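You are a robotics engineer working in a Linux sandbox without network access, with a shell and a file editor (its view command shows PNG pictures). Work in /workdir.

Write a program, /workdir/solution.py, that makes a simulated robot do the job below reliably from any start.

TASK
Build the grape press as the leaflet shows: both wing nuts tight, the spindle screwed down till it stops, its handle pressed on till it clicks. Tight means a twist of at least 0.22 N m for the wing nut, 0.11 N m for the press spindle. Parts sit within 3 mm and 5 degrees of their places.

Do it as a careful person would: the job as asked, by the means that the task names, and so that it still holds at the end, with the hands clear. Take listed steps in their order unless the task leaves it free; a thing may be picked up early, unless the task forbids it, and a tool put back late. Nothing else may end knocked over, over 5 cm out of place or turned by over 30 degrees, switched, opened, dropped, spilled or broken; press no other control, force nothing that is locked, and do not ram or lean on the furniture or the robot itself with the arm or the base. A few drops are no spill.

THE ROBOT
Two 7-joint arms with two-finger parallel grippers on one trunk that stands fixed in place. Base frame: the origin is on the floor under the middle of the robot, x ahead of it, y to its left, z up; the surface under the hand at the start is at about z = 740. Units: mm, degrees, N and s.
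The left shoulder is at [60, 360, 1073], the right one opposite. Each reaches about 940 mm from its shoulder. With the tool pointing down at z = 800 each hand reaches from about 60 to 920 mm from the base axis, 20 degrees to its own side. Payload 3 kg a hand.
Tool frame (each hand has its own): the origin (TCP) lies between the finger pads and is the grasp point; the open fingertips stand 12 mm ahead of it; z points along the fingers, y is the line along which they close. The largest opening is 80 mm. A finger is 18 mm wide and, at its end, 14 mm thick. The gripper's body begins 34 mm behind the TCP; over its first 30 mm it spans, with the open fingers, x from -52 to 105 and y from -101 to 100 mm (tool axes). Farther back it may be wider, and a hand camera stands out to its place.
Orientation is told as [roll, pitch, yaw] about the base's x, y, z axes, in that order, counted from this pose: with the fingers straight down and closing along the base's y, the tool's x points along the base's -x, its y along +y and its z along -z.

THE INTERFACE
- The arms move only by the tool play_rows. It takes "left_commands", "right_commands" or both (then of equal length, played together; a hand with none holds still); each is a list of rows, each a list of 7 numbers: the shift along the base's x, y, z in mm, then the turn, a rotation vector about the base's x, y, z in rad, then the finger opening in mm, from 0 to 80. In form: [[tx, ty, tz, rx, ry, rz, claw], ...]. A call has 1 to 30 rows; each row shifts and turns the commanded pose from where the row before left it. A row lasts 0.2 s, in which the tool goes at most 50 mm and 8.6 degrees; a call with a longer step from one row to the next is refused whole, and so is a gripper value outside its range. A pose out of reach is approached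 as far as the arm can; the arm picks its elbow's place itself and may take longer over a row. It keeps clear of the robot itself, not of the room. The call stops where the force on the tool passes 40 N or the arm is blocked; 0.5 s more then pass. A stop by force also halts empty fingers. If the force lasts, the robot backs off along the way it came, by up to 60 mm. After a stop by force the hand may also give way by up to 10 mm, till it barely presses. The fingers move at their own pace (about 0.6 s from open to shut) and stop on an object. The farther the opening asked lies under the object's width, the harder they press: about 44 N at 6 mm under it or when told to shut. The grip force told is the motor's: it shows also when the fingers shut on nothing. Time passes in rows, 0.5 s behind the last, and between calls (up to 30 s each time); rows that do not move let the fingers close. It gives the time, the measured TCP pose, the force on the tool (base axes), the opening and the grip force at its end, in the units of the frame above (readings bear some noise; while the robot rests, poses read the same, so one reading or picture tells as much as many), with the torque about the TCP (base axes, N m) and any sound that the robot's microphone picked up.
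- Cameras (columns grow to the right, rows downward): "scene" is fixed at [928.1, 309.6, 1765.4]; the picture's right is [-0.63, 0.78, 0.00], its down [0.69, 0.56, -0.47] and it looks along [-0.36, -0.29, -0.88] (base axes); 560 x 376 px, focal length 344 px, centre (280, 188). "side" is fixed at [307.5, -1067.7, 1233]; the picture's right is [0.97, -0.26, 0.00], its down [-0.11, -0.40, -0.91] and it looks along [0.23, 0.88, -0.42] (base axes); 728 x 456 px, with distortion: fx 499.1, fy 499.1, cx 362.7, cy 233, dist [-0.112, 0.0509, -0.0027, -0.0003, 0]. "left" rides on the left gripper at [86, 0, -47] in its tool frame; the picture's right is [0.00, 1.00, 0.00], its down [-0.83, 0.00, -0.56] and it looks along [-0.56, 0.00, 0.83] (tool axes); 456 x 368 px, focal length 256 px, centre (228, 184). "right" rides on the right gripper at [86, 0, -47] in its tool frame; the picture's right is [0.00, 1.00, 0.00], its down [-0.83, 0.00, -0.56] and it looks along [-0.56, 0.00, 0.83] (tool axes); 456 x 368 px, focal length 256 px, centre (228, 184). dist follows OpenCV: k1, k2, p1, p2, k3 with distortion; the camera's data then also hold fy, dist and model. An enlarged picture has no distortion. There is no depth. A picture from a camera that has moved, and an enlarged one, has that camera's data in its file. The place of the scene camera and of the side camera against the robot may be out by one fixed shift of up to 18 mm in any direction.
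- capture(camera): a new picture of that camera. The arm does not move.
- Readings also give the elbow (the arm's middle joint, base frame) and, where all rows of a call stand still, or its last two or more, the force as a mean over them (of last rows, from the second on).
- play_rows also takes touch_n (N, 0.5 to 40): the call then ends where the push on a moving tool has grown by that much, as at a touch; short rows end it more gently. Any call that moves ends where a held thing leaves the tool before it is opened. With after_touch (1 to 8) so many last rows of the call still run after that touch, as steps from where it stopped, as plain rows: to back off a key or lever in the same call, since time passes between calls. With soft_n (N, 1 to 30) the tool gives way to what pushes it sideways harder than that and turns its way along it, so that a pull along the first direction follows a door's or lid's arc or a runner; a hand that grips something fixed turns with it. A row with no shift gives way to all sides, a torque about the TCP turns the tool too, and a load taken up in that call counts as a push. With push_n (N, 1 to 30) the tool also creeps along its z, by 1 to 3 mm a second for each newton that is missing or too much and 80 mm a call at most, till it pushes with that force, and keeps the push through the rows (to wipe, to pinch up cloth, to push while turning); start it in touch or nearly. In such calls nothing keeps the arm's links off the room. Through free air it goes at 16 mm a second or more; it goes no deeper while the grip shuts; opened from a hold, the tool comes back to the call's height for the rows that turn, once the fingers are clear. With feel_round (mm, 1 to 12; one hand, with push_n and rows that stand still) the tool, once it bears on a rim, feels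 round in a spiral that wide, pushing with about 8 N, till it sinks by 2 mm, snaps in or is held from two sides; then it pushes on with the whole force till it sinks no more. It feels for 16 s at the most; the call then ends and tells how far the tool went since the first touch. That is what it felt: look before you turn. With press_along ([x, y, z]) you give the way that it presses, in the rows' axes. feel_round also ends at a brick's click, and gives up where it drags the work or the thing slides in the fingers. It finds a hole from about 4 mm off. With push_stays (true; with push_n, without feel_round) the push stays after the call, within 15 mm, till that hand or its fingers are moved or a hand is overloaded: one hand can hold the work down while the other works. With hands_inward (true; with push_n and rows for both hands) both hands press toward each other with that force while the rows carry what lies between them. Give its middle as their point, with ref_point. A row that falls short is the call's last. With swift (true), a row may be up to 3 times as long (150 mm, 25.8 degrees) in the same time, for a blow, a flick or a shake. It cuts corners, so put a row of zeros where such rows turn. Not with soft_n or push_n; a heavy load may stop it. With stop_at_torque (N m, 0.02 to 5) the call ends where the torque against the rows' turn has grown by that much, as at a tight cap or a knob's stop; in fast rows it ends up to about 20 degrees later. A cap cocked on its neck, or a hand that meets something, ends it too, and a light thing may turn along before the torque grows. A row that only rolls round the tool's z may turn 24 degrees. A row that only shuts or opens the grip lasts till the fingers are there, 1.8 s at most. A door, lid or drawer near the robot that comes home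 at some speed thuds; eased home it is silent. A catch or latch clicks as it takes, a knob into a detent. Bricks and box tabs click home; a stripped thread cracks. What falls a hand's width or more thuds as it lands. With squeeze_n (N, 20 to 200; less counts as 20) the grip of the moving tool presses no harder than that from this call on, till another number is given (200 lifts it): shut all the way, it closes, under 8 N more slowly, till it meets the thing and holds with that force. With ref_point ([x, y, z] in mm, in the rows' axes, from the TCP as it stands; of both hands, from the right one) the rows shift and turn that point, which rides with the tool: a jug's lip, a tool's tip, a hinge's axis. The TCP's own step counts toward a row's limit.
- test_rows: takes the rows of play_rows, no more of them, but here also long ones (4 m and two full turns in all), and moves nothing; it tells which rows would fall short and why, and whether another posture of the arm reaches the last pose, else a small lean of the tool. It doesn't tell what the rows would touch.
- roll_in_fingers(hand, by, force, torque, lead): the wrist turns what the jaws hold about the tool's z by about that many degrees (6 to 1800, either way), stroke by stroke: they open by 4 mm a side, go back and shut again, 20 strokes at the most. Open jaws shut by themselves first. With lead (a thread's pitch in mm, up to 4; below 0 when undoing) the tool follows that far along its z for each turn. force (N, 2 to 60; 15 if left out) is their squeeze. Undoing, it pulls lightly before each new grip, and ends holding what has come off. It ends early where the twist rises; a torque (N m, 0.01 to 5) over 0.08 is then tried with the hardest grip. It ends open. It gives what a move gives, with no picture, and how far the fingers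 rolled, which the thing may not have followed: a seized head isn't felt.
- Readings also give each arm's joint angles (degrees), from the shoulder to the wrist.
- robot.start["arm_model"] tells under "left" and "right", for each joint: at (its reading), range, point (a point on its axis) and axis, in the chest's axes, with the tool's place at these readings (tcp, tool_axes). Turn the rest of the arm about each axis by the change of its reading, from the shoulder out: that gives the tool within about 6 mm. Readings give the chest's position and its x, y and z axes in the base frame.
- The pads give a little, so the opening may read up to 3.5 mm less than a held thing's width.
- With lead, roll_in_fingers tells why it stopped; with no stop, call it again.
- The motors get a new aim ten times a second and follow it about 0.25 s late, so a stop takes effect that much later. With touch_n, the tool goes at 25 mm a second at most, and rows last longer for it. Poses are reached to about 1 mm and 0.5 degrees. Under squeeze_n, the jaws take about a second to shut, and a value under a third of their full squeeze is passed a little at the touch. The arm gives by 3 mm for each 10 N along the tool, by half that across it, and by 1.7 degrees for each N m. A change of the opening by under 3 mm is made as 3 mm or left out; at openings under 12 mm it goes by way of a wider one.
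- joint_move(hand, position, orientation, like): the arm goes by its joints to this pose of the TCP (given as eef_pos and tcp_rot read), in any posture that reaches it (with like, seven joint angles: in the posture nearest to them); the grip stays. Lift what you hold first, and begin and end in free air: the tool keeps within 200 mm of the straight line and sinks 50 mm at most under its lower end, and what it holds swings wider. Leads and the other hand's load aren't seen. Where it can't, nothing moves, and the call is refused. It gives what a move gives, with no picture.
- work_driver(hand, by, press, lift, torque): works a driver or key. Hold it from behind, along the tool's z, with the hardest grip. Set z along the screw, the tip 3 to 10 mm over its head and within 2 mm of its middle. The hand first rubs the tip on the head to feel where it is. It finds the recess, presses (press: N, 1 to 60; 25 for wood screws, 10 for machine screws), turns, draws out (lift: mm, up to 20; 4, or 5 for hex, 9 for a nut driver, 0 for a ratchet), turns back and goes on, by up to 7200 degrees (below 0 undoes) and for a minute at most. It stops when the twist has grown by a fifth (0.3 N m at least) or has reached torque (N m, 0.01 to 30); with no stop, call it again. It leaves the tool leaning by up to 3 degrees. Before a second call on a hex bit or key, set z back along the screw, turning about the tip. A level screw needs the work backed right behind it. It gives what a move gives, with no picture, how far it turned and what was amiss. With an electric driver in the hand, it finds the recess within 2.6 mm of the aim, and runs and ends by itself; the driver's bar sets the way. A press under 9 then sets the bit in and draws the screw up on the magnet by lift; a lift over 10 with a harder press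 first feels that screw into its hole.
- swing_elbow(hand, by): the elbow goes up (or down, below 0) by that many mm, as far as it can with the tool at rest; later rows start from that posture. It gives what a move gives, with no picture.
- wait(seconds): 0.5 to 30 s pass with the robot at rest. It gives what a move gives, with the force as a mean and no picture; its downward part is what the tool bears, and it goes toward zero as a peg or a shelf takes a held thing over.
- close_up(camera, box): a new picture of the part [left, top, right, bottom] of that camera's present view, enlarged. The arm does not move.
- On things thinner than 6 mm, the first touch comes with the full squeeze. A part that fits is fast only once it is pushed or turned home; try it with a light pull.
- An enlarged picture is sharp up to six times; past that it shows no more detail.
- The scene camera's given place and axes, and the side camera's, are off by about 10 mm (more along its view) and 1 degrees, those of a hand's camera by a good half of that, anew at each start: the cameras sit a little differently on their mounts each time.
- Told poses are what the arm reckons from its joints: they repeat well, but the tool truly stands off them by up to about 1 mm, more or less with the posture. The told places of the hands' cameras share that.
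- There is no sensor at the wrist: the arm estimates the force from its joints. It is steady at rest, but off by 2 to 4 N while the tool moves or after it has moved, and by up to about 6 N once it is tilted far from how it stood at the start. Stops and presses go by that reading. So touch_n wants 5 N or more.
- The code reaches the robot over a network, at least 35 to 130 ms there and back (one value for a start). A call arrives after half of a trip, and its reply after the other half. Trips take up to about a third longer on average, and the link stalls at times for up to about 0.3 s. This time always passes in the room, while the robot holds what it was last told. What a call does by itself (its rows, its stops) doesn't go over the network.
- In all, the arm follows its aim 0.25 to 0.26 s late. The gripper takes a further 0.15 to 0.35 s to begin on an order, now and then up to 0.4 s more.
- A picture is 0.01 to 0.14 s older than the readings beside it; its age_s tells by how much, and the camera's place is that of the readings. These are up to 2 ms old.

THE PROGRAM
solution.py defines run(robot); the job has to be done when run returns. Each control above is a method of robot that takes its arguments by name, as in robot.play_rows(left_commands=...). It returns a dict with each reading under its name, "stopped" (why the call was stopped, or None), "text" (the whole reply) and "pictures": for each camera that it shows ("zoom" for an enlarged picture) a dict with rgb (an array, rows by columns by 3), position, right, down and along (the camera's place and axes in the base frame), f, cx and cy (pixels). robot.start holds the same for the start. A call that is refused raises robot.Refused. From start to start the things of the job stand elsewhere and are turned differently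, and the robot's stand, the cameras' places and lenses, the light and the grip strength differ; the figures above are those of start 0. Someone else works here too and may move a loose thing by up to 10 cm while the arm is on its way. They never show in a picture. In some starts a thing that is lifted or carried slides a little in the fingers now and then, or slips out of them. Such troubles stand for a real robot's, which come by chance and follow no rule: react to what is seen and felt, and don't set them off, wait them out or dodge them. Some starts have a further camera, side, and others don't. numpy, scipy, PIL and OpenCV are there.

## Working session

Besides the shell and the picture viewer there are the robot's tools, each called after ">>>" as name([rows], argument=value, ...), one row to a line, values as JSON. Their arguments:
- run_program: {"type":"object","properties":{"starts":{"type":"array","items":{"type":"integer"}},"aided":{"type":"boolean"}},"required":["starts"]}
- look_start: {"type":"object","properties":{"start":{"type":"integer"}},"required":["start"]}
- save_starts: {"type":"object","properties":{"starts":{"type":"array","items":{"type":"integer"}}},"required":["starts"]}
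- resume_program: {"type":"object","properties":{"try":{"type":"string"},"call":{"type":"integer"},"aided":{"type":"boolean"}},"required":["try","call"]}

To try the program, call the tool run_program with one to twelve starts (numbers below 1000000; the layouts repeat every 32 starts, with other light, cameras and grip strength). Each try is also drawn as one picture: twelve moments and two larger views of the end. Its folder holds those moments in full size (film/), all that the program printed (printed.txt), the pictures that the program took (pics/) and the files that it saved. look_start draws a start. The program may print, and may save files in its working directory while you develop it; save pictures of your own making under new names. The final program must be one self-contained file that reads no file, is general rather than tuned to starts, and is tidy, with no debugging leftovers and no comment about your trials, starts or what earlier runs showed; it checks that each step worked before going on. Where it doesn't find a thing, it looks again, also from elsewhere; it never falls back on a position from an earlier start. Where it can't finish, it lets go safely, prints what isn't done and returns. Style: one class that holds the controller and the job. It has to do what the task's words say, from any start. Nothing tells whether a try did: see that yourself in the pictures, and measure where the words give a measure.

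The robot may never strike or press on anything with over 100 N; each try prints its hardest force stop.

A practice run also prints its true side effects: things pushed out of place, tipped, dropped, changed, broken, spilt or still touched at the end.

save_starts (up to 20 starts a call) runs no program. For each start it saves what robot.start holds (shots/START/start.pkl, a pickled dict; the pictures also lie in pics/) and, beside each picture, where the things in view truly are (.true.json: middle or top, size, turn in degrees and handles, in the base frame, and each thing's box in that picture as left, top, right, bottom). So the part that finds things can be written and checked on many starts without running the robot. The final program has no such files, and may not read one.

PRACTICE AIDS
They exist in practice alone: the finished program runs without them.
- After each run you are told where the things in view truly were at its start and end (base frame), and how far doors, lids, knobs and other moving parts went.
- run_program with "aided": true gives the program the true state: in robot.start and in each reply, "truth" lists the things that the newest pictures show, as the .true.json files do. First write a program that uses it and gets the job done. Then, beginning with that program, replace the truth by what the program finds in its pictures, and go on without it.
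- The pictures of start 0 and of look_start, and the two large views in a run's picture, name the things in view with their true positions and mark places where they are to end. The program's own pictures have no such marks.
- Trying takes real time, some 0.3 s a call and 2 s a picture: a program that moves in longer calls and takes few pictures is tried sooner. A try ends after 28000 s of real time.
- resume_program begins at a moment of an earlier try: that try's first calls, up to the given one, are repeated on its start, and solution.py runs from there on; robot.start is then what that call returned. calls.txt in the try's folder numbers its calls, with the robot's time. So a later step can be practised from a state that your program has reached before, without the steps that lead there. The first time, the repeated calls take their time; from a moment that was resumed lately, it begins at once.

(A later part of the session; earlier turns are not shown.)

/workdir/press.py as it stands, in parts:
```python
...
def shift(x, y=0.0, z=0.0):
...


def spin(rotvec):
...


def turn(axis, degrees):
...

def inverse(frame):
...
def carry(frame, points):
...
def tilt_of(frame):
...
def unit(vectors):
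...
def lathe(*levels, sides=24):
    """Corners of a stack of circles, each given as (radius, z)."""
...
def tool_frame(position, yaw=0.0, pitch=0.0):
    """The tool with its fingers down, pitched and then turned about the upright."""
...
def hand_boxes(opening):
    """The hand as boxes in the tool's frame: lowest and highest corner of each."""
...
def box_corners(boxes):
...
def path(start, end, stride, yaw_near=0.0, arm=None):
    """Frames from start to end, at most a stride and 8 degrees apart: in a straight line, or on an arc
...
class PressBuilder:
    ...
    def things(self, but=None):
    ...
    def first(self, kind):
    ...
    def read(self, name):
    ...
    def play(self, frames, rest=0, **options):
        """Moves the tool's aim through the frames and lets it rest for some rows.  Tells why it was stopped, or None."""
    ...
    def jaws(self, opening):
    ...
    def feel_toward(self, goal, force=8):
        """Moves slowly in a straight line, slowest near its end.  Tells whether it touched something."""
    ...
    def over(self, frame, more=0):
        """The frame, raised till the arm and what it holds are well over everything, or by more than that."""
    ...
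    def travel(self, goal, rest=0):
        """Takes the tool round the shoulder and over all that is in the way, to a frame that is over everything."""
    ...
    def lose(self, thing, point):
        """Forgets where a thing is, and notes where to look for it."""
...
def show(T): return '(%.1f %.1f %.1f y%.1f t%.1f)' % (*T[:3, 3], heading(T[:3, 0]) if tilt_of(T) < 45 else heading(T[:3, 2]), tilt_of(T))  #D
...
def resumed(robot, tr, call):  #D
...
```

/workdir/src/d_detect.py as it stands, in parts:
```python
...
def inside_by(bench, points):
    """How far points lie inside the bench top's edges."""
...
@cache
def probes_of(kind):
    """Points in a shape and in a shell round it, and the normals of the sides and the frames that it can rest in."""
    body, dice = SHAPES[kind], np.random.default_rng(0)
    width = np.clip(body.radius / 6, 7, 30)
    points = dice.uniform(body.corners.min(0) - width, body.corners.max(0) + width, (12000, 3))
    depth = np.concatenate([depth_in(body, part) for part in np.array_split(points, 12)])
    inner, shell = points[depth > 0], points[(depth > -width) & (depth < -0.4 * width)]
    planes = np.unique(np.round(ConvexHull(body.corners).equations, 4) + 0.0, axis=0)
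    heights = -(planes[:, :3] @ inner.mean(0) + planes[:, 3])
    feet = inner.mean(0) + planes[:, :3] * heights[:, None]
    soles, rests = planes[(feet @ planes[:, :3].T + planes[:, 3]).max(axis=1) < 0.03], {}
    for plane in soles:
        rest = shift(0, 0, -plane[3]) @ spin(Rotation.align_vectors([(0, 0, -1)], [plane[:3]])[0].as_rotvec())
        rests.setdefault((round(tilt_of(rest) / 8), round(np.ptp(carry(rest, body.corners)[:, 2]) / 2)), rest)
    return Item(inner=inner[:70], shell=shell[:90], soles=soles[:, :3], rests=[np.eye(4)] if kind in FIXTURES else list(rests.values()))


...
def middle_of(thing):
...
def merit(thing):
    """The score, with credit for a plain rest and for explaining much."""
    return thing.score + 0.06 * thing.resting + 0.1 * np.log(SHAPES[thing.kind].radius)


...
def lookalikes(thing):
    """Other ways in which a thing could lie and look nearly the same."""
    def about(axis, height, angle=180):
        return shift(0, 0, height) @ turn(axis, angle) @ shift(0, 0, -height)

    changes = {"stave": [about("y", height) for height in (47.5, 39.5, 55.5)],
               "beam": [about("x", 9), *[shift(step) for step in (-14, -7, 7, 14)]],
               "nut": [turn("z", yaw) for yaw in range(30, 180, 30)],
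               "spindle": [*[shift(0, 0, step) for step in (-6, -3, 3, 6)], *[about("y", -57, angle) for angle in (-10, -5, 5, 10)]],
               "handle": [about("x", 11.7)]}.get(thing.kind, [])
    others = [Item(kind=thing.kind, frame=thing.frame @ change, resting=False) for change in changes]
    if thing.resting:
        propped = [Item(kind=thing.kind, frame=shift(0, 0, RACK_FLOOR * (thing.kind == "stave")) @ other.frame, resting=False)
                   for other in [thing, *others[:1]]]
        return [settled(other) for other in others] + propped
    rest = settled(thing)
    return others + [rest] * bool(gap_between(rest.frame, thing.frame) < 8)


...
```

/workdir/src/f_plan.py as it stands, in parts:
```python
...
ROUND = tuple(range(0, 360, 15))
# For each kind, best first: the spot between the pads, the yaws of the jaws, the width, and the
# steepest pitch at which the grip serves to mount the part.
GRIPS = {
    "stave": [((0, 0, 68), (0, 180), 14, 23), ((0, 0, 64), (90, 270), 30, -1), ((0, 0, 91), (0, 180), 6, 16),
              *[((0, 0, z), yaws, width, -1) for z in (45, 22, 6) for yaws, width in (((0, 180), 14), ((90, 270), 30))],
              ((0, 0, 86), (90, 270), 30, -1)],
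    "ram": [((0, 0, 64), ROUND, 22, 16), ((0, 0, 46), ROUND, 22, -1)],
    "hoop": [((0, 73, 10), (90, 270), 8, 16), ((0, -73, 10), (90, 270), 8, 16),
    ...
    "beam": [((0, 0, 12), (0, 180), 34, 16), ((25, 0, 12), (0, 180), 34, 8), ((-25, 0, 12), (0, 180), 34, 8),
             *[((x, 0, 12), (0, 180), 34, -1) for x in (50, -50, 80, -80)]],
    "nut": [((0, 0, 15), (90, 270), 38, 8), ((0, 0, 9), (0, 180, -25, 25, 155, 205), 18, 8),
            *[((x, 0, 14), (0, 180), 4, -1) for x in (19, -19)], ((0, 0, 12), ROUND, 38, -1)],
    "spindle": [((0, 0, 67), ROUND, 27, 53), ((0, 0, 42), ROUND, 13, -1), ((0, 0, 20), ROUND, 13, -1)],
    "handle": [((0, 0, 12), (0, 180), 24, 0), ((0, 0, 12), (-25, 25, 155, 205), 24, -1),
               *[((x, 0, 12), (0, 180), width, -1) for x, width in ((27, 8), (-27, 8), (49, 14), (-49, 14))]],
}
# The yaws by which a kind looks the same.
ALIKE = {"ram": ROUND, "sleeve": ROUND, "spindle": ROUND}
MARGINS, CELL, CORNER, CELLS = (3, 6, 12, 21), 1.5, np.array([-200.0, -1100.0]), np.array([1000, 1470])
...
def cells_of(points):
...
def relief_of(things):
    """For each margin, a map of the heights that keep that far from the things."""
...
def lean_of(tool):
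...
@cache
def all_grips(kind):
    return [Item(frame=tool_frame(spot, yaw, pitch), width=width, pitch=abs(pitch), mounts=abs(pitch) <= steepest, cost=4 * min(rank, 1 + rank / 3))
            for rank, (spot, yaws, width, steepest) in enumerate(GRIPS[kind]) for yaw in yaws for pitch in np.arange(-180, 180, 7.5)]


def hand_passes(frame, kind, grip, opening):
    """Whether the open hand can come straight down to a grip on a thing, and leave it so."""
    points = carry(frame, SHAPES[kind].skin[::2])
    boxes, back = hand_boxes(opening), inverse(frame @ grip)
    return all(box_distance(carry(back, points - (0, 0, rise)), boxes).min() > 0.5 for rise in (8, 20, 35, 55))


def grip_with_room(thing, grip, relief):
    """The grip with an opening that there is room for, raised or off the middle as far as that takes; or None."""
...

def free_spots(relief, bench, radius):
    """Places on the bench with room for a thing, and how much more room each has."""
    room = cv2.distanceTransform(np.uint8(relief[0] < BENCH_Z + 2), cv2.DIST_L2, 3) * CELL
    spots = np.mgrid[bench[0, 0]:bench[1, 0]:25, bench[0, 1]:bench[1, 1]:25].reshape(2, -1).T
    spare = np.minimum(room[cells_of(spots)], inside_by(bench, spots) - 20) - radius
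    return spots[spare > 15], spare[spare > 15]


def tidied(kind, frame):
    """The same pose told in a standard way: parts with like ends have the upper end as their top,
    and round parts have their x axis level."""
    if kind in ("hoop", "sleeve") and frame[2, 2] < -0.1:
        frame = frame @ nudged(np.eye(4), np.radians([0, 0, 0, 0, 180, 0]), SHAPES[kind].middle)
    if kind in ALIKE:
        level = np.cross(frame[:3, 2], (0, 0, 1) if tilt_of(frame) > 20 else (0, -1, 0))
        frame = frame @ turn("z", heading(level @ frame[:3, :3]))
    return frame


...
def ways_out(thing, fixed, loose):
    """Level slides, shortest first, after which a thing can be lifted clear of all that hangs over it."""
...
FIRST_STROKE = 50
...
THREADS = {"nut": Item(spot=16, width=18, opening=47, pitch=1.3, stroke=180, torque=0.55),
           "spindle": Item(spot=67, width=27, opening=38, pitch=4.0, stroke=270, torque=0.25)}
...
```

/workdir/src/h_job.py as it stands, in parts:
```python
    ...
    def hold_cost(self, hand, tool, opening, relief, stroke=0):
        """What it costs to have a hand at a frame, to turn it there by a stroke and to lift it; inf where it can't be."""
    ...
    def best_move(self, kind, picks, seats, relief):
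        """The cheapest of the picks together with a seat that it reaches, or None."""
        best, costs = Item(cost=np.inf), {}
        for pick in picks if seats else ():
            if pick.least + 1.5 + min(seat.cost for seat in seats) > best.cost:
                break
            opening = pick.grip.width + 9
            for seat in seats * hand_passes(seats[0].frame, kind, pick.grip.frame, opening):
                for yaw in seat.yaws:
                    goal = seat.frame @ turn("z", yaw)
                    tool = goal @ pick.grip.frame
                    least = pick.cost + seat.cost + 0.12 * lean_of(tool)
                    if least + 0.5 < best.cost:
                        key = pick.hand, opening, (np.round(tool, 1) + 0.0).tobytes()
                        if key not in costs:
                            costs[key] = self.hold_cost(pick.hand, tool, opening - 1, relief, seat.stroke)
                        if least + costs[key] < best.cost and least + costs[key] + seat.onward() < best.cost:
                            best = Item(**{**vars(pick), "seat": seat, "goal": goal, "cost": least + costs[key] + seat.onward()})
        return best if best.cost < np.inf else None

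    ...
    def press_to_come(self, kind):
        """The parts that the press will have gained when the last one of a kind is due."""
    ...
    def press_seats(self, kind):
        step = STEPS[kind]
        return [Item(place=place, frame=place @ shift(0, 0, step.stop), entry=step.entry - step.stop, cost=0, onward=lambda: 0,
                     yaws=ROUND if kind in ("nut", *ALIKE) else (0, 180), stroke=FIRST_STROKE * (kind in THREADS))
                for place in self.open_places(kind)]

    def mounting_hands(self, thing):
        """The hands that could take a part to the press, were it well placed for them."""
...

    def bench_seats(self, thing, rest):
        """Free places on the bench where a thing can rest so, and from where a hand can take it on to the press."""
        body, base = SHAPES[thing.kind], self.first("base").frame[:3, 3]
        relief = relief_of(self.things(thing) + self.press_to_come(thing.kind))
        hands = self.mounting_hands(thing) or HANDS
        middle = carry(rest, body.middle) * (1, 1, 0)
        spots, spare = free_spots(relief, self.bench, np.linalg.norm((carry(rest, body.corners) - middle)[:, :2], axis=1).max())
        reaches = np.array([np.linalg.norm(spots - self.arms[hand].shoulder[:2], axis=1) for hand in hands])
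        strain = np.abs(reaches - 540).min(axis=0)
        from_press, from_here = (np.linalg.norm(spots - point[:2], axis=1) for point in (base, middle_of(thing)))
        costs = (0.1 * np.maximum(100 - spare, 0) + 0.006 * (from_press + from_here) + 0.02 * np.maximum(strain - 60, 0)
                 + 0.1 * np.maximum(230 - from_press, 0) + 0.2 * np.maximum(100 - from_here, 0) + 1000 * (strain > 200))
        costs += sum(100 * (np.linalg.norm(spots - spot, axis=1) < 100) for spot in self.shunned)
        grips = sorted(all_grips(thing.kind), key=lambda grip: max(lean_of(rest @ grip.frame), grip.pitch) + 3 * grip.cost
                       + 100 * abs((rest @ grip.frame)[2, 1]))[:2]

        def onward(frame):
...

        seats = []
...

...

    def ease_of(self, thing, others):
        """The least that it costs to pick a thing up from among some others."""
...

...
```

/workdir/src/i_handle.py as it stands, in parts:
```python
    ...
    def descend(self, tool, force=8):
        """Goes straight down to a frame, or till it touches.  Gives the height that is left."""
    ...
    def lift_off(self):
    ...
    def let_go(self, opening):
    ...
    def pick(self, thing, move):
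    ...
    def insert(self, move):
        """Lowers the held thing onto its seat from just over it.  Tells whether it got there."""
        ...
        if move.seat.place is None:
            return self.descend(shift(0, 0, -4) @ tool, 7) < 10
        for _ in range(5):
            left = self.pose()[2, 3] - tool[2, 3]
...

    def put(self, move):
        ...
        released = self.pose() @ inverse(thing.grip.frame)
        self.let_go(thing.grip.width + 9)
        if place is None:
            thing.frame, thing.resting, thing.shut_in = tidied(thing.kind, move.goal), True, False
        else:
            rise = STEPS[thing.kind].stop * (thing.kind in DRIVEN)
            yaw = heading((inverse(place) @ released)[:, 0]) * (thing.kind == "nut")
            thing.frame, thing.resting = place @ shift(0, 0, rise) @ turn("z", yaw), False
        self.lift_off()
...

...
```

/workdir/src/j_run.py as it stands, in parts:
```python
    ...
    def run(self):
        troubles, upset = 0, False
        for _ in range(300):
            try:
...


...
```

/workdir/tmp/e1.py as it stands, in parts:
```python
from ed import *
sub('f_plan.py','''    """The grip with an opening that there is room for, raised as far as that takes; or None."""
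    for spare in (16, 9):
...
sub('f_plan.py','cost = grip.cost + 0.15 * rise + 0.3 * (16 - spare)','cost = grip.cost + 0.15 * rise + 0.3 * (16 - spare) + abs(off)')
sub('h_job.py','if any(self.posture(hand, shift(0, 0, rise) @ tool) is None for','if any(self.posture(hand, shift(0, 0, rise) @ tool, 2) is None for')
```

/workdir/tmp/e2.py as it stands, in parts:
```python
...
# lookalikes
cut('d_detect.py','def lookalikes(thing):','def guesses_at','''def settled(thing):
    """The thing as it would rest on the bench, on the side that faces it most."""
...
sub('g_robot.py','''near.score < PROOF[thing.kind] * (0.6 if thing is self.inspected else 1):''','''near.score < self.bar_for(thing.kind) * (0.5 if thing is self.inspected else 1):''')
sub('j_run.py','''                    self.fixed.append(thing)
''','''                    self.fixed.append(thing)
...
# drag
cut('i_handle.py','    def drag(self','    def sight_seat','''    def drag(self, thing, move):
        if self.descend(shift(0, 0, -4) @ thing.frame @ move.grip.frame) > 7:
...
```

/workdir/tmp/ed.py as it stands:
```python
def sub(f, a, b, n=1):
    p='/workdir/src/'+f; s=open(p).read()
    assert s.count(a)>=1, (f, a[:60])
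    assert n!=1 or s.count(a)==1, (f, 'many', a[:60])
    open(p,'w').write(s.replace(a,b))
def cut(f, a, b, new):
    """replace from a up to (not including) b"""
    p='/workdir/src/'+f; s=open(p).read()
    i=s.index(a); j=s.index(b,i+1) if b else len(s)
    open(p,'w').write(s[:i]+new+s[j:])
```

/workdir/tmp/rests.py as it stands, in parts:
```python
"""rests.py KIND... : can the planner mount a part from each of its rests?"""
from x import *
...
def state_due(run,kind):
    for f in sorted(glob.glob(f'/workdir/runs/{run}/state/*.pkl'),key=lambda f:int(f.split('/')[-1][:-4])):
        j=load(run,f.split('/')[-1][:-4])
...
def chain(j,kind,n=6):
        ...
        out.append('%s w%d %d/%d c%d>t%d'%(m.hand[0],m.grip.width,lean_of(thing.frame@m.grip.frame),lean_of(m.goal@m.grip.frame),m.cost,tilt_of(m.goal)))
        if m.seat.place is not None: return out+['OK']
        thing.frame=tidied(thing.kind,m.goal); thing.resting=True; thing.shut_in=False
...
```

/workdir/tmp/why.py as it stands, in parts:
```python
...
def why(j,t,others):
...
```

View /workdir/runs/025_start9/film.png

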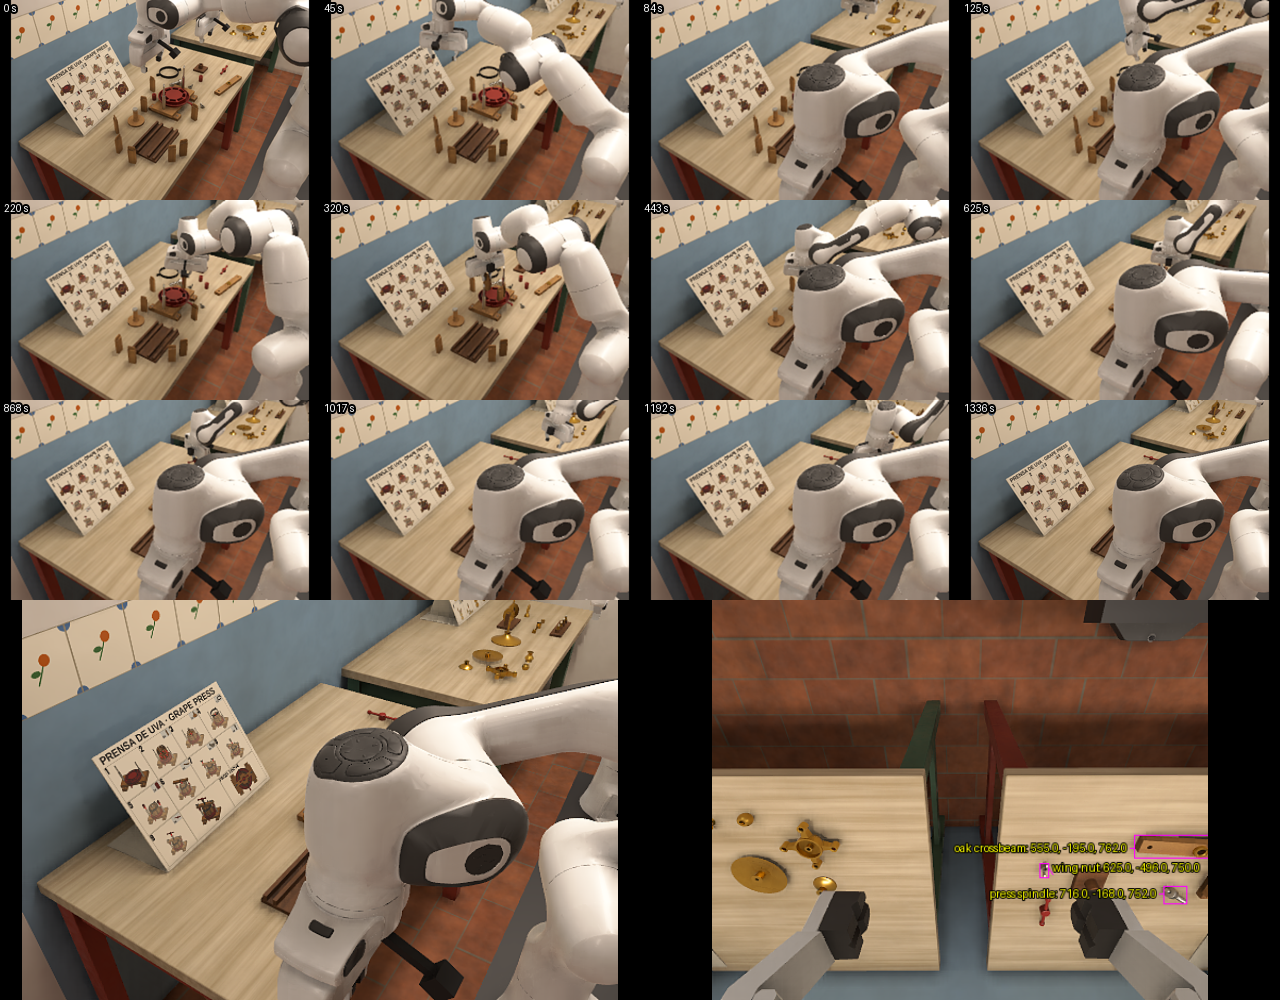

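```bash
cd /workdir; cp -r src /workdir/tmp/src_bak_030; cd tmp; cat > e31.py <<'E'
from ed import *
# --- detection
sub('d_detect.py','''        rest = shift(0, 0, -plane[3]) @ spin(Rotation.align_vectors([(0, 0, -1)], [plane[:3]])[0].as_rotvec())
        rests.setdefault((round(tilt_of(rest) / 8), round(np.ptp(carry(rest, body.corners)[:, 2]) / 2)), rest)
    return Item(inner=inner[:70], shell=shell[:90], soles=soles[:, :3], rests=[np.eye(4)] if kind in FIXTURES else list(rests.values()))
''','''        rest = lying(kind, plane[:3])
        height = carry(rest, body.corners)[:, 2].max()
        if height < 100 or kind == "beam":
            rests.setdefault((round(tilt_of(rest) / 8), round(height / 2)), rest)
    return Item(inner=inner[:70], shell=shell[:90], centre=inner.mean(0), soles=soles[:, :3],
                rests=[np.eye(4)] if kind in FIXTURES else list(rests.values()))
''')
sub('d_detect.py','''@cache
def probes_of(kind):
    """Points in a shape and in a shell round it, and the normals of the sides and the frames that it can rest in."""
''','''def lying(kind, down):
    """The frame in which a shape touches the level 0 with one of its own directions pointing down."""
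    return shift(0, 0, (SHAPES[kind].corners @ down).max()) @ spin(Rotation.align_vectors([(0, 0, -1)], [down])[0].as_rotvec())


@cache
def probes_of(kind):
    """Points in a shape and in a shell round it, its centre, and the normals of the sides and the frames that it can rest in."""
''')
sub('d_detect.py','''    """The score, with credit for a plain rest and for explaining much."""
    return thing.score + 0.06 * thing.resting + 0.1 * np.log(SHAPES[thing.kind].radius)
''','''    """The score, with credit for a plain rest and for explaining much, and less for lying in the bench or on its head."""
    body = SHAPES[thing.kind]
    sunk = max(0, BENCH_Z - 4 - carry(thing.frame, body.corners)[:, 2].min())
    upset = thing.kind in ("beam", "handle") and tilt_of(thing.frame) > 150
    return thing.score + 0.06 * thing.resting + 0.1 * np.log(body.radius) - 0.05 * sunk - 0.07 * upset
''')
sub('d_detect.py','''               "beam": [about("x", 9), *[shift(step) for step in (-14, -7, 7, 14)]],
''','''               "beam": [about("x", 9), *[shift(step) @ about("x", 9, angle) for step in (-14, -7, 7, 14) for angle in (0, 180)]],
''')
# --- grips
sub('f_plan.py','''# For each kind, best first: the spot between the pads, the yaws of the jaws, the width, and the
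# steepest pitch at which the grip serves to mount the part.
''','''# For each kind, best first: the spot between the pads, the yaws of the jaws, the width, the steepest pitch
# at which the grip serves to mount the part and, for a part that lies on its side, rolls about its x axis.
''')
sub('f_plan.py','''             *[((x, 0, 12), (0, 180), 34, -1) for x in (50, -50, 80, -80)]],
''','''             *[((x, 0, 12), (0, 180), 34, -1) for x in (50, -50, 80, -80)],
             *[((x, y, 9), (0, 180), 18, -1, 90) for x in (26, -26, 60, -60) for y in (8, -8)]],
''')
sub('f_plan.py','''            *[((x, 0, 14), (0, 180), 4, -1) for x in (19, -19)], ((0, 0, 12), ROUND, 38, -1)],
''','''            *[((x, 0, 14), (0, 180), 4, -1) for x in (19, -19)],
            ((0, 0, 14.5), [yaw + off for yaw in (90, 270) for off in (-20, -13, -7, 7, 13, 20)], 38, -1), ((0, 0, 12), ROUND, 38, -1)],
''')
sub('f_plan.py','''               *[((x, 0, 12), (0, 180), width, -1) for x, width in ((27, 8), (-27, 8), (49, 14), (-49, 14))]],
''','''               *[((x, 0, 12), (0, 180), width, -1, *range(0, 180, 15)) for x, width in ((27, 8), (-27, 8), (49, 14), (-49, 14))]],
''')
cut('f_plan.py','@cache\ndef all_grips','def hand_passes','''@cache
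def all_grips(kind):
    return [Item(frame=shift(spot) @ turn("x", roll) @ tool_frame((0, 0, 0), yaw, pitch), width=width, pitch=abs(pitch),
                 mounts=abs(pitch) <= steepest, cost=4 * min(rank, 1 + rank / 3))
            for rank, (spot, yaws, width, steepest, *rolls) in enumerate(GRIPS[kind])
            for roll, yaw, pitch in product(rolls or [0], yaws, np.arange(-180, 180, 7.5))]


''')
cut('f_plan.py','def free_spots','def tidied','''def free_spots(relief, bench, outlines):
    """Places on the bench and, for each of some sets of points round a place, how much room they have to spare there."""
    room = cv2.distanceTransform(np.uint8(relief[0] < BENCH_Z + 2), cv2.DIST_L2, 3) * CELL
    spots = np.mgrid[bench[0, 0]:bench[1, 0]:25, bench[0, 1]:bench[1, 1]:25].reshape(2, -1).T
    spares = []
    for outline in outlines:
        points = (spots[:, None] + np.unique(np.round(outline[:, :2] / 8), axis=0) * 8).reshape(-1, 2)
        spares.append(np.minimum(room[cells_of(points)], inside_by(bench, points) - 20).reshape(len(spots), -1).min(axis=1))
    return spots, np.array(spares)


def rolls_to(kind, down):
    """The frame in which a part comes to rest when it is let go with one of its own directions pointing down."""
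    arms = SHAPES[kind].corners - probes_of(kind).centre
    for _ in range(80):
        lowest = arms[(arms @ down).argmax()]
        down = unit(down - 0.03 * unit(lowest - down * (lowest @ down)))
    return lying(kind, down)


def tipping_frames(thing):
    """Frames just over the level 0 from which an overturned part falls back toward its foot; the surest and gentlest first."""
    kind, ways = thing.kind, []
    for axis, angle in product("xy", np.arange(-120, 121, 7.5)):
        downs = [turn(axis, angle + error)[:3, :3] @ -thing.frame[2, :3] for error in (0, -7, 7)]
        start, end = lying(kind, downs[0]), max((rolls_to(kind, down) for down in downs), key=tilt_of)
        fall = (carry(start, probes_of(kind).centre) - carry(end, probes_of(kind).centre))[2]
        if tilt_of(end) < tilt_of(thing.frame) - 25:
            ways += [(tilt_of(end) + 0.6 * abs(tilt_of(start) - tilt_of(end)) + fall + drop, shift(0, 0, drop) @ start)
                     for drop in (0, 6, 14, 24, 36) if fall + drop < 65]
    return [frame for _, frame in sorted(ways, key=lambda way: way[0])]


''')
# --- planning
sub('h_job.py','''            for seat in seats * hand_passes(seats[0].frame, kind, pick.grip.frame, opening):
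''','''            for seat in seats * (seats[0].tips or hand_passes(seats[0].frame, kind, pick.grip.frame, opening)):
''')
sub('h_job.py','''                     yaws=ROUND if kind in ("nut", *ALIKE) else (0, 180), stroke=FIRST_STROKE * (kind in THREADS))
''','''                     yaws=ROUND if kind in ("nut", *ALIKE) else (0, 180), stroke=FIRST_STROKE * (kind in THREADS), tips=False)
''')
cut('h_job.py','    def bench_seats','    def ease_of','''    def bench_seats(self, thing, rest, tips):
        """Free places on the bench where a thing can rest so, or tip over, and from where a hand can take it on to the press."""
        body, base = SHAPES[thing.kind], self.first("base").frame[:3, 3]
        relief = relief_of(self.things(thing) + self.press_to_come(thing.kind))
        hands = self.mounting_hands(thing) or HANDS
        ways = [turn("z", yaw) @ shift(carry(rest, body.middle) * (-1, -1, 0)) @ rest for yaw in range(0, 360, 30)]
        spots, spares = free_spots(relief, self.bench, [carry(way, body.skin) for way in ways])
        reaches = np.array([np.linalg.norm(spots - self.arms[hand].shoulder[:2], axis=1) for hand in hands])
        strain = np.abs(reaches - 540).min(axis=0)
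        from_press, from_here = (np.linalg.norm(spots - point[:2], axis=1) for point in (base, middle_of(thing)))
        costs = (0.1 * np.maximum(100 - spares, 0) + 0.006 * (from_press + from_here) + 0.02 * np.maximum(strain - 60, 0)
                 + 0.1 * np.maximum(230 - from_press, 0) + 0.2 * np.maximum(100 - from_here, 0) + 1000 * ((strain > 200) | (spares < 18)))
        costs += sum(100 * (np.linalg.norm(spots - spot, axis=1) < 100) for spot in self.shunned)
        grips = sorted(all_grips(thing.kind), key=lambda grip: max(lean_of(rest @ grip.frame), grip.pitch) + 3 * grip.cost
                       + 100 * abs((rest @ grip.frame)[2, 1]))[:2 * (not tips)]

        def onward(frame):
            fitted = filter(None, (grip_with_room(Item(kind=thing.kind, frame=frame), grip, relief) for grip in grips))
            return min([self.hold_cost(hand, frame @ grip.frame, grip.opening, relief) for grip in fitted for hand in hands] + [40 * (not tips)])

        seats = []
        while len(seats) < 120 and costs.min() < 1000:
            best = costs.min(axis=0).argmin()
            for way, cost in zip(ways, costs[:, best]):
                frame = shift(*spots[best], BENCH_Z) @ way
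                seats += [Item(place=None, frame=frame, entry=0, cost=cost, onward=cache(partial(onward, frame)),
                               yaws=(0,), stroke=0, tips=tips)] * bool(cost < 1000)
            costs[:, np.linalg.norm(spots - spots[best], axis=1) < 90] = 1000
        return seats

    def move_to_bench(self, thing, rest, tips, relief, slides):
        """The best move that brings a thing to the bench, to rest so or to tip over from there.  Or None."""
        def suits(grip):
            tool = rest @ grip.frame
            if tool[2, 2] > -0.49 or not tips:
                return tool[2, 2] < -0.49 and abs(tool[2, 1]) < 0.57
            return carry(tool, box_corners(hand_boxes(grip.width + 8)))[..., 2].min() > -2

        picks = list(islice(self.picks(thing, suits, relief, slides), 12))
        return self.best_move(thing.kind, picks, self.bench_seats(thing, rest, tips), relief) if picks else None

    def plan(self, thing, mount):
        """The next move for a thing: to its place if that is asked for and can be, else to where it is better to take,
        and more upright if that can be.  None where it can't be picked up."""
        kind, relief = thing.kind, self.relief(thing)
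        slides = ways_out(thing, self.fixed, self.loose) if thing is not self.held else []
        if mount:
            move = self.best_move(kind, self.picks(thing, lambda grip: grip.mounts, relief, slides), self.press_seats(kind), relief)
            if move:
                return move
        rests = [tidied(kind, rest) for rest in probes_of(kind).rests if kind != "spindle" or 60 < tilt_of(rest) < 95]
        rests = [max(rest, rest @ turn("z", 180), key=lambda way: way[2, :3] @ thing.frame[2, :3]) for rest in rests]
        nearest = max(rests, key=lambda rest: rest[2, :3] @ thing.frame[2, :3])
        ways = [(rest, False) for rest in sorted(rests, key=tilt_of) if rest is not nearest and tilt_of(rest) < tilt_of(thing.frame) - 45]
        if kind in ("beam", "nut", "handle") and tilt_of(nearest) > 45:
            ways += [(frame, True) for frame in tipping_frames(thing)]
        ways.insert(len(ways) * bool(tilt_of(nearest) > 1), (nearest, False))
        return next(filter(None, (self.move_to_bench(thing, rest, tips, relief, slides) for rest, tips in ways)), None)

''')
# --- handling
sub('i_handle.py','''            return self.descend(shift(0, 0, -4) @ tool, 7) < 10
''','''            return self.descend(shift(0, 0, 0 if move.seat.tips else -4) @ tool, 7) < 10
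''')
sub('i_handle.py','''        self.let_go(thing.grip.width + 9)
        if place is None:
            thing.frame''','''        self.let_go(thing.grip.width + 9)
        if move.seat.tips:
            self.lose(thing, self.aim[:3, 3])
            self.feel_toward(self.aim @ shift(0, 0, -35), 16)
            return self.lift_off()
        if place is None:
            thing.frame''')
cut('i_handle.py','        spots, spare = free_spots','        floor = ','''        spots, (spare,) = free_spots(self.relief(thing), self.bench, [SHAPES[thing.kind].radius * lathe((0, 0), (0.5, 0), (1, 0))])
        costs = np.linalg.norm(spots - start[:2, 3], axis=1) + 3 * np.maximum(90 - spare, 0)
''')
sub('j_run.py','range(300)','range(160)')
E
python e31.py; cd ..; grep -n "free_spots\|box_corners" src/*.py; sed -n '/def set_down/,/lift_off/p' src/i_handle.py
```

```text
src/e_arm.py:57:def box_corners(boxes):
src/f_plan.py:117:def free_spots(relief, bench, outlines):
src/h_job.py:96:        spots, spares = free_spots(relief, self.bench, [carry(way, body.skin) for way in ways])
src/h_job.py:126:            return carry(tool, box_corners(hand_boxes(grip.width + 8)))[..., 2].min() > -2
src/i_handle.py:148:        spots, (spare,) = free_spots(self.relief(thing), self.bench, [SHAPES[thing.kind].radius * lathe((0, 0), (0.5, 0), (1, 0))])
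    def set_down(self):
        """Lowers what the jaws hold onto a free part of the bench, however it sits, and lets go of it."""
        thing, start = self.held, self.aim
        spots, (spare,) = free_spots(self.relief(thing), self.bench, [SHAPES[thing.kind].radius * lathe((0, 0), (0.5, 0), (1, 0))])
        costs = np.linalg.norm(spots - start[:2, 3], axis=1) + 3 * np.maximum(90 - spare, 0)
        floor = BENCH_Z + 3 - min(carry(start, points)[:, 2].min() for points in hand_skin(40))
        lows = (shift(*(spot - start[:2, 3]), floor) @ start for spot in spots[np.argsort(costs)])
        low = next((low for low in lows if self.hold_cost(self.hand, low, 40, self.relief(thing)) < np.inf), None)
        if low is None:
            raise RuntimeError(f"there is no room to put the {thing.kind} down")
        self.travel(self.over(low))
        self.descend(low, 7)
        self.let_go(min(self.read("finger_gap") + 20, 80))
        self.lose(thing, low[:3, 3])
        self.lift_off()
```

```bash
cd /workdir/tmp; cat > e32.py <<'E'
from ed import *
cut('i_handle.py','        spots, (spare,) = free_spots','        floor = ','''        outline = carry(start @ inverse(thing.grip.frame), SHAPES[thing.kind].skin) - start[:3, 3]
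        spots, (spare,) = free_spots(self.relief(thing), self.bench, [outline])
        costs = np.linalg.norm(spots - start[:2, 3], axis=1) + 3 * np.maximum(100 - spare, 0)
''')
sub('i_handle.py','for spot in spots[np.argsort(costs)])','for spot in spots[spare > 18][np.argsort(costs[spare > 18])])')
E
python e32.py; cd ..; python -c "import dev"; cd tmp; python - <<'E'
s=open('rests.py').read()
s=s.replace("key=lambda f:int(f.split('/')[-1][:-4])):","key=lambda f:-int(f.split('/')[-1][:-4])):")
s=s.replace("        if m.seat.place is not None: return","        if m.seat.tips:\n            e=rolls_to(kind,-m.goal[2,:3]); out[-1]+=' drop%d TIP>t%d'%(carry(m.goal,SHAPES[kind].corners)[:,2].min()-BENCH_Z+.01,tilt_of(e)); m.goal=shift(*m.goal[:2,3],BENCH_Z)@turn('z',33)@min((r@turn('z',a) for r in probes_of(kind).rests for a in (0,180)),key=lambda r:-r[2,:3]@e[2,:3])\n        if m.seat.place is not None: return")
open('rests.py','w').write(s)
E
export OMP_NUM_THREADS=1; (timeout 500 python rests.py nut handle > r1.txt 2>&1 &); timeout 500 python rests.py beam > r2.txt 2>&1; sleep 5; cat r1.txt r2.txt
```

```text
nut rest z-row [0.65 0.5  0.58] tilt 55 height 31
      ['r w18 47/7 c20>t0', 'OK'] 1s
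      ['r w38 18/37 c21>t0', 'r w38 0/0 c0>t0', 'OK'] 2s
nut rest z-row [ 0.13  0.98 -0.12] tilt 97 height 18
      ['r w38 52/30 c23>t16 drop0 TIP>t0', 'r w38 0/0 c0>t0', 'OK'] 3s
      ['r w38 22/37 c35>t37 drop14 TIP>t0', 'r w38 0/0 c0>t0', 'OK'] 4s
nut rest z-row [ 0.    0.86 -0.52] tilt 121 height 20
      ['r w38 46/36 c13>t38 drop14 TIP>t1', 'r w38 0/0 c0>t0', 'OK'] 3s
      ['r w38 6/8 c11>t136 drop6 TIP>t95', 'r w38 29/52 c23>t16 drop0 TIP>t0', 'r w38 0/0 c0>t0', 'OK'] 5s
nut rest z-row [0. 0. 1.] tilt 0 height 21
      ['r w38 0/0 c3>t0', 'OK'] 0s
      ['r w38 7/7 c4>t0', 'OK'] 0s
nut rest z-row [-0.  0. -1.] tilt 180 height 21
      ['l w4 30/59 c32>t90 drop0 TIP>t1', 'l w38 7/7 c4>t0', 'OK'] 5s
      ['r w4 30/59 c20>t90 drop0 TIP>t1', 'r w38 0/0 c0>t0', 'OK'] 4s
handle rest z-row [0.1 1.  0. ] tilt 90 height 24
      ['r w8 15/37 c21>t37 drop14 TIP>t1', 'r w24 0/0 c3>t0', 'OK'] 2s
      ['r w8 25/42 c22>t37 drop24 TIP>t1', 'r w24 0/0 c3>t0', 'OK'] 3s
handle rest z-row [0. 0. 1.] tilt 0 height 20
      ['r w24 0/0 c6>t0', 'OK'] 0s
      ['r w24 0/0 c8>t0', 'OK'] 0s
handle rest z-row [-0.  0. -1.] tilt 180 height 20
      ['r w24 52/50 c23>t82 drop0 TIP>t0', 'r w24 0/0 c3>t0', 'OK'] 2s
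      ['r w8 45/59 c25>t75 drop0 TIP>t0', 'r w24 0/0 c3>t0', 'OK'] 1s
beam rest z-row [1. 0. 0.] tilt 90 height 232
      ['r w34 45/45 c29>t0 drop6 TIP>t0', 'r w34 0/0 c1>t0', 'OK'] 15s
      ['r w34 37/52 c23>t0 drop6 TIP>t0', 'r w34 0/0 c0>t0', 'OK'] 9s
beam rest z-row [0. 1. 0.] tilt 90 height 34
      ['r w18 0/37 c23>t52 drop14 TIP>t47', 'r w18 0/37 c20>t52 drop14 TIP>t47', 'r w18 0/37 c21>t52 drop14 TIP>t47', 'r w18 0/37 c20>t52 drop14 TIP>t47', 'r w18 0/37 c22>t52 drop14 TIP>t47', 'r w18 0/37 c20>t52 drop14 TIP>t47', 'LOOP'] 22s
      ['r w18 7/38 c22>t52 drop14 TIP>t47', 'r w18 0/37 c20>t52 drop14 TIP>t47', 'r w18 0/37 c21>t52 drop14 TIP>t47', 'r w18 0/37 c20>t52 drop14 TIP>t47', 'r w18 0/37 c21>t52 drop14 TIP>t47', 'r w18 0/37 c20>t52 drop14 TIP>t47', 'LOOP'] 21s
beam rest z-row [ 0.    0.84 -0.54] tilt 122 height 38
      ['NONE'] 81s
      ['NONE'] 82s
beam rest z-row [0. 0. 1.] tilt 0 height 24
      ['r w34 0/0 c3>t0', 'OK'] 0s
      ['r w34 0/0 c0>t0', 'OK'] 0s
beam rest z-row [-0.  0. -1.] tilt 180 height 24
      ['r w34 30/60 c58>t89', 'l w34 59/30 c24>t0 drop6 TIP>t0', 'l w34 0/0 c3>t0', 'OK'] 6s
      ['r w34 0/0 c43>t180', 'r w34 29/60 c54>t89', 'l w34 59/30 c24>t0 drop6 TIP>t0', 'l w34 0/0 c3>t0', 'OK'] 13s
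```

```bash
cd /workdir/tmp; cat > e33.py <<'E'
from ed import *
cut('f_plan.py','def rolls_to','def tidied','''def roll_out(kind, downs):
    """For a part that is let go with one of these of its own directions pointing down, the one that points down in the end."""
    arms = SHAPES[kind].corners - probes_of(kind).centre
    for _ in range(3000):
        lowest = arms[(downs @ arms.T).argmax(axis=-1)]
        downs = unit(downs - 0.01 * unit(lowest - downs * (lowest * downs).sum(axis=-1, keepdims=True)))
    return downs


def tipping_frames(thing):
    """Frames just over the level 0 from which an overturned part falls back toward its foot; the surest and gentlest first."""
    kind, ways = thing.kind, []
    downs = np.array([[turn(axis, angle + error)[:3, :3] @ -thing.frame[2, :3] for error in (0, -7, 7)]
                      for axis, angle in product("xy", np.arange(-120, 121, 7.5))])
    for (down, *_), ends in zip(downs, roll_out(kind, downs)):
        start, end = lying(kind, down), max((lying(kind, end) for end in ends), key=tilt_of)
        fall = (carry(start, probes_of(kind).centre) - carry(end, probes_of(kind).centre))[2]
        if tilt_of(end) < tilt_of(thing.frame) - 28:
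            ways += [(tilt_of(end) + 0.6 * abs(tilt_of(start) - tilt_of(end)) + fall + drop, shift(0, 0, drop) @ start)
                     for drop in (0, 6, 14, 24, 36) if fall + drop < 65]
    return [frame for _, frame in sorted(ways, key=lambda way: way[0])]


''')
E
python e33.py; cd ..; python -c "import dev"; cd tmp; sed -i 's/e=rolls_to(kind,-m.goal\[2,:3\])/e=lying(kind,roll_out(kind,-m.goal[2,:3]))/' rests.py
cat > t1.py <<'E'
from rests import *
from why import why
kind='beam'; rest=probes_of(kind).rests[2]
j=state_due('030_start64',kind); t=next(t for t in j.loose if t.kind==kind); j.loose=[t]
t.frame=tidied(kind,shift(480,-300,BENCH_Z)@turn('z',20)@rest); print(show(t.frame)); why(j,t,j.fixed)
T=time.time(); f=tipping_frames(t); print(len(f),time.time()-T,[(round(tilt_of(x)),round(carry(x,SHAPES[kind].corners)[:,2].min())) for x in f[:20]])
E
export OMP_NUM_THREADS=1; python t1.py; N=1 timeout 500 python rests.py beam
```

```text
(480.0 -300.0 764.0 y-70.0 t122.4)
   room 240 [(-0.9, 32.0, 20.0, 9.0), (-0.9, 32.0, 20.0, 9.0), (-0.9, 32.0, 20.0, 9.0), (-0.9, 32.0, 20.0, 9.0), (-0.9, 32.0, -160.0, 9.0), (-0.9, 32.0, -160.0, 9.0)]
115 0.12465286254882812 [(2, 0), (2, 6), (10, 0), (10, 6), (17, 0), (2, 14), (17, 6), (25, 0), (10, 14), (2, 24), (32, 0), (25, 6), (17, 14), (10, 24), (40, 0), (32, 6), (25, 14), (2, 36), (47, 0), (40, 6)]
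beam rest z-row [1. 0. 0.] tilt 90 height 232
      ['r w34 45/45 c29>t0 drop6 TIP>t0', 'r w34 0/0 c1>t0', 'OK'] 11s
beam rest z-row [0. 1. 0.] tilt 90 height 34
      ['r w18 0/37 c23>t52 drop14 TIP>t0', 'r w34 0/0 c0>t0', 'OK'] 1s
beam rest z-row [ 0.    0.84 -0.54] tilt 122 height 38
      ['NONE'] 104s
beam rest z-row [0. 0. 1.] tilt 0 height 24
      ['r w34 0/0 c3>t0', 'OK'] 0s
beam rest z-row [-0.  0. -1.] tilt 180 height 24
      ['r w34 30/60 c58>t89', 'l w34 59/30 c24>t0 drop6 TIP>t0', 'l w34 0/0 c3>t0', 'OK'] 7s
```

```bash
cd /workdir; sed -i 's/for y in (8, -8)\]\]/for y in (11, -11)]]/' src/f_plan.py; python -c "import dev"; ls runs/030_start69/state | sort -n | tr '\n' ' ' | cut -c1-300; echo; grep -E "MOUNTED|plan" runs/030_start64/log.txt | tail -14 | cut -c1-140; ls runs/030_start64/state | sort -n | tr '\n' ' '; grep -n "^ *753\|^ *752" runs/030_start69/calls.txt | cut -c1-200
cat > solution.py <<'E'
import sys,os; sys.path.insert(0,'/workdir')
os.environ['OMP_NUM_THREADS']='1'
from press import *
def run(robot):
    j=resumed(robot,'030_start69',753)
    try: j.run()
    except Exception: j.note('CRASH '+traceback.format_exc()); print(traceback.format_exc()[-300:])
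E
```

```text
181.pkl 191.pkl 224.pkl 238.pkl 271.pkl 297.pkl 322.pkl 353.pkl 378.pkl 403.pkl 427.pkl 460.pkl 485.pkl 516.pkl 534.pkl 554.pkl 580.pkl 603.pkl 612.pkl 634.pkl 645.pkl 666.pkl 693.pkl 753.pkl 768.pkl 769.pkl 802.pkl 817.pkl 818.pkl 848.pkl 860.pkl 861.pkl 891.pkl 903.pkl 904.pkl 937.pkl 949.pkl 950.

563 774 plan beam (448.4 -312.9 738.9 y-81.8 t0.5) left lean 0 slide [0. 0. 0.] w34 /0 to (637.7 -99.4 890.5 y-90.1 t0.0) cost 5
575 792 plan beam (448.2 -313.2 740.0 y-81.8 t0.0) left lean 0 slide [0. 0. 0.] w34 /0 to (637.7 -99.4 890.5 y-90.1 t0.0) cost 5
608 847 MOUNTED beam
608 847 plan nut (476.6 -145.2 740.0 y-31.7 t0.0) left lean 7 slide [0. 0. 0.] w38 /8 to (637.8 -1.4 916.5 y-0.1 t0.0) cost 5
636 881 MOUNTED nut
702 1012 plan nut (602.2 -249.6 740.0 y-39.4 t0.0) right lean 30 slide [0. 0. 0.] w18 /30 to (551.7 -345.4 740.0 y0.0 t0.0) cost 24
728 1062 plan nut (552.3 -346.1 740.0 y-0.3 t0.0) right lean 0 slide [0. 0. 0.] w38 /0 to (637.6 -197.4 916.5 y-0.1 t0.0) cost 1
765 1120 MOUNTED nut
832 1256 plan spindle (771.7 -273.8 746.6 y-82.5 t83.4) right lean 31 slide [0. 0. 0.] w27 /52 to (637.7 -99.4 903.0 y29.9 t0.0) cost 10
841 1270 plan spindle (771.7 -273.9 746.6 y-82.4 t83.4) right lean 31 slide [0. 0. 0.] w27 /52 to (637.7 -99.4 903.0 y29.9 t0.0) cost 10
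872 1311 MOUNTED spindle
915 1402 plan handle (651.9 -607.4 739.1 y164.6 t0.2) right lean 0 slide [0. 0. 0.] w24 /0 to (637.7 -99.4 962.2 y-90.1 t0.0) cost 9
930 1423 plan handle (651.8 -607.6 740.0 y164.6 t0.0) right lean 0 slide [0. 0. 0.] w24 /0 to (637.7 -99.4 962.2 y-90.1 t0.0) cost 6
953 1450 MOUNTED handle
184.pkl 205.pkl 227.pkl 250.pkl 273.pkl 296.pkl 323.pkl 358.pkl 384.pkl 410.pkl 433.pkl 461.pkl 490.pkl 513.pkl 525.pkl 563.pkl 575.pkl 608.pkl 636.pkl 702.pkl 728.pkl 765.pkl 832.pkl 841.pkl 872.pkl 915.pkl 930.pkl 953.pkl 961.pkl 752:752 1032.4 s capture
753:753 1032.5 s close_up
```

>>> resume_program(try="030_start69", call=753)

```text
start 69: the program ran to its end; ended at 1464 s after 283 calls; force stops 0; side effects: none; picture: runs/031_start69/film.png
truly, at the start (base frame, mm): oak stave middle [851.0, 193.0, 787.0], turned 19.0 degrees; oak stave middle [488.0, 277.0, 787.0], turned -154.0 degrees; oak stave middle [507.0, 132.0, 787.0], turned 25.0 degrees; oak stave middle [598.0, 2.0, 787.0], turned -111.0 degrees; oak stave middle [501.0, 167.0, 787.0], turned 2.0 degrees; oak stave middle [647.0, 380.0, 787.0], turned -97.0 degrees; oak stave middle [540.0, 351.0, 787.0], turned -87.0 degrees; oak stave middle [712.0, 231.0, 787.0], turned 51.0 degrees; wooden ram middle [798.0, 281.0, 781.0], turned -105.0 degrees; iron hoop middle [689.0, -271.0, 748.0], turned 30.0 degrees; spacer sleeve middle [511.0, -156.0, 758.0], turned -172.0 degrees; spacer sleeve middle [936.0, -366.0, 758.0], turned -170.0 degrees; oak crossbeam middle [512.0, -320.0, 752.0], turned -90.0 degrees; wing nut middle [881.0, -121.0, 750.0], turned -57.0 degrees; wing nut middle [538.0, -67.0, 750.0], turned 31.0 degrees; press spindle middle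 [605.0, -322.0, 751.0], turned -63.0 degrees
truly, at the end (base frame, mm): oak stave middle [706.0, -4.0, 829.0], turned 158.0 degrees; oak stave middle [641.0, -31.0, 829.0], turned 67.0 degrees; oak stave middle [733.0, -69.0, 829.0], turned -113.0 degrees; oak stave middle [733.0, -31.0, 829.0], turned -68.0 degrees; oak stave middle [706.0, -97.0, 830.0], turned -158.0 degrees; oak stave middle [668.0, -4.0, 830.0], turned -157.0 degrees; oak stave middle [668.0, -97.0, 829.0], turned 158.0 degrees; oak stave middle [641.0, -69.0, 829.0], turned 113.0 degrees; wooden ram middle [687.0, -51.0, 845.0], turned 105.0 degrees; iron hoop middle [687.0, -49.0, 869.0], turned 90.0 degrees; spacer sleeve middle [687.0, -148.0, 873.0], turned 38.0 degrees; spacer sleeve middle [688.0, 48.0, 873.0], turned -172.0 degrees; oak crossbeam middle [687.0, -50.0, 903.0], turned 90.0 degrees; wing nut middle [687.0, 48.0, 919.0], turned 165.0 degrees; wing nut middle [687.0, -148.0, 919.0], turned -168.0 degrees; press spindle middle [687.0, -50.0, 930.0], turned -60.0 degrees
The press is built.
```

```bash
cd /workdir; head -24 runs/031_start69/log.txt | cut -c1-170; ls runs/031_start69/kept | sort -n | head -14 | tr '\n' ' '
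```

```text
753 1032 plan nut (728.8 -557.8 748.9 y73.2 t97.1) right lean 15 slide [0. 0. 0.] w38 /58 to (650.9 -300.8 750.0 y152.9 t26.5) cost 29
768 1054 inspect nut 0.73 (728.8 -557.8 748.9 y73.2 t97.1) -> (729.1 -557.6 748.9 y73.4 t97.1) 3 
768 1054 plan nut (729.1 -557.6 748.9 y73.4 t97.1) right lean 15 slide [0. 0. 0.] w38 /58 to (650.9 -300.8 750.0 y152.9 t26.5) cost 29
776 1070 confirm nut 0.84 d[0.2 0.6 0.0|-0.0 -0.0 0.6] far 0.84 d[0.2 0.6 0.0|-0.0 0.0 0.6]
782 1079 hold nut 0.73 len 163 d[0.1 -0.3 0.8|0.2 -0.9 -0.8] gap 36.5
787 1086 hold nut 0.78 len 162 d[-0.6 0.1 -1.0|0.1 0.1 -0.1] gap 36.5
831 1122 found nut (649.4 -303.5 740.0 y-34.4 t0.0) 0.73 
831 1122 plan nut (649.4 -303.5 740.0 y-34.4 t0.0) right lean 0 slide [0. 0. 0.] w38 /0 to (686.6 47.9 916.5 y-0.0 t0.0) cost 0
834 1128 confirm nut 0.76 d[-0.1 -0.6 0.0|0.0 0.0 -0.1] far 0.76 d[-0.1 -0.6 0.0|0.0 0.0 -0.1]
841 1138 hold nut 0.83 len 162 d[-0.3 -0.0 0.3|0.0 -0.0 -0.4] gap 37.1
849 1148 hold nut 0.72 len 162 d[-0.2 -0.0 0.0|0.0 -0.1 0.1] gap 37.1
850 1148 seat base 0.69 len 323 d[-0.1 0.3 -0.2|0.0 0.0 -0.0]
852 1150 put nut d[0.6 -0.6 0.1|0.5 0.1 -0.3] F [-1.6  0.6  7.5]
858 1156 seated nut 0.65 len 166 d[-0.1 -0.4 -0.6|0.1 0.0 -0.1]
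858 1156 MOUNTED nut
862 1162 height nut 0.82 d[0.3 0.0 -0.6|0.0 0.0 -0.2] over 7.4 first 0.82
921 1278 tighten 0.18/0.23 0.24/0.34 0.35/0.30 0.59/0.56 0.59/0.72 gap 15.7
921 1278 turned 2159 tight True
922 1279 sprang d[-0.1 0.0 -0.1|0.0 0.0 0.1] Tz 0.72 -> -0.05
925 1281 height nut 0.68 d[0.3 0.3 0.2|0.0 0.0 -146.5] over 0.2 first 0.28
925 1281 plan spindle (632.6 -421.4 746.6 y-142.3 t83.4) right lean 31 slide [0. 0. 0.] w27 /53 to (686.5 -50.1 903.0 y45.0 t0.0) cost 11
938 1301 inspect spindle 0.49 (632.6 -421.4 746.6 y-142.3 t83.4) -> (633.0 -421.3 746.6 y-142.3 t83.4) 3 
938 1301 plan spindle (633.0 -421.3 746.6 y-142.3 t83.4) right lean 31 slide [0. 0. 0.] w27 /53 to (686.5 -50.1 903.0 y45.0 t0.0) cost 11
944 1308 confirm spindle 0.46 d[0.2 0.4 0.0|-0.0 -0.0 0.1] far 0.46 d[0.2 0.4 0.0|-0.0 0.0 0.1]
768_inspect.pkl 776_confirm.pkl 782_hold.pkl 787_hold.pkl 831_round.pkl 834_confirm.pkl 841_hold.pkl 849_hold.pkl 850_seat.pkl 858_seated.pkl 862_height.pkl 925_height.pkl 938_inspect.pkl 944_confirm.pkl 
```

```bash
cd /workdir; cat > tmp/dropper.py <<'E'
"""Practice harness: lets go of parts on the way, tilted."""
from press import *
def sabotage(j, drops):
    put=j.put
    def bad_put(move):
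        kind=j.held.kind
        if drops.get(kind) and move.seat.place is not None:
            roll,pitch,share=drops[kind].pop(0)
            goal=j.over(shift(0,0,move.seat.entry+8)@move.goal@j.held.grip.frame)
            mid=j.aim.copy(); mid[:2,3]+=share*(goal-j.aim)[:2,3]
            mid=j.over(mid@turn('x',roll)@turn('y',pitch)); j.travel(mid)
            j.note(f'DROP {kind} from {show(mid@inverse(j.held.grip.frame))}')
            j.jaws(80); j.play([shift(0,0,20)@j.aim]); j.jaws(0)
            raise RuntimeError('dropped for practice')
        return put(move)
    j.put=bad_put
    save=j.save
    def quiet_save():
        del j.put,j.save; save(); j.put,j.save=bad_put,quiet_save
    j.save=quiet_save
E
cat > solution.py <<'E'
import sys,os; sys.path[:0]=['/workdir','/workdir/tmp']
os.environ['OMP_NUM_THREADS']='1'
from dropper import *
def run(robot):
    j=resumed(robot,'030_start64',575)
    sabotage(j,{'beam':[(58,0,0.0)],'nut':[(0,55,0.0),(50,0,0.0)],'handle':[(58,0,0.2)]})
    try: j.run()
    except Exception: j.note('CRASH '+traceback.format_exc()); print(traceback.format_exc()[-300:])
E
```

```text
(no output)
```

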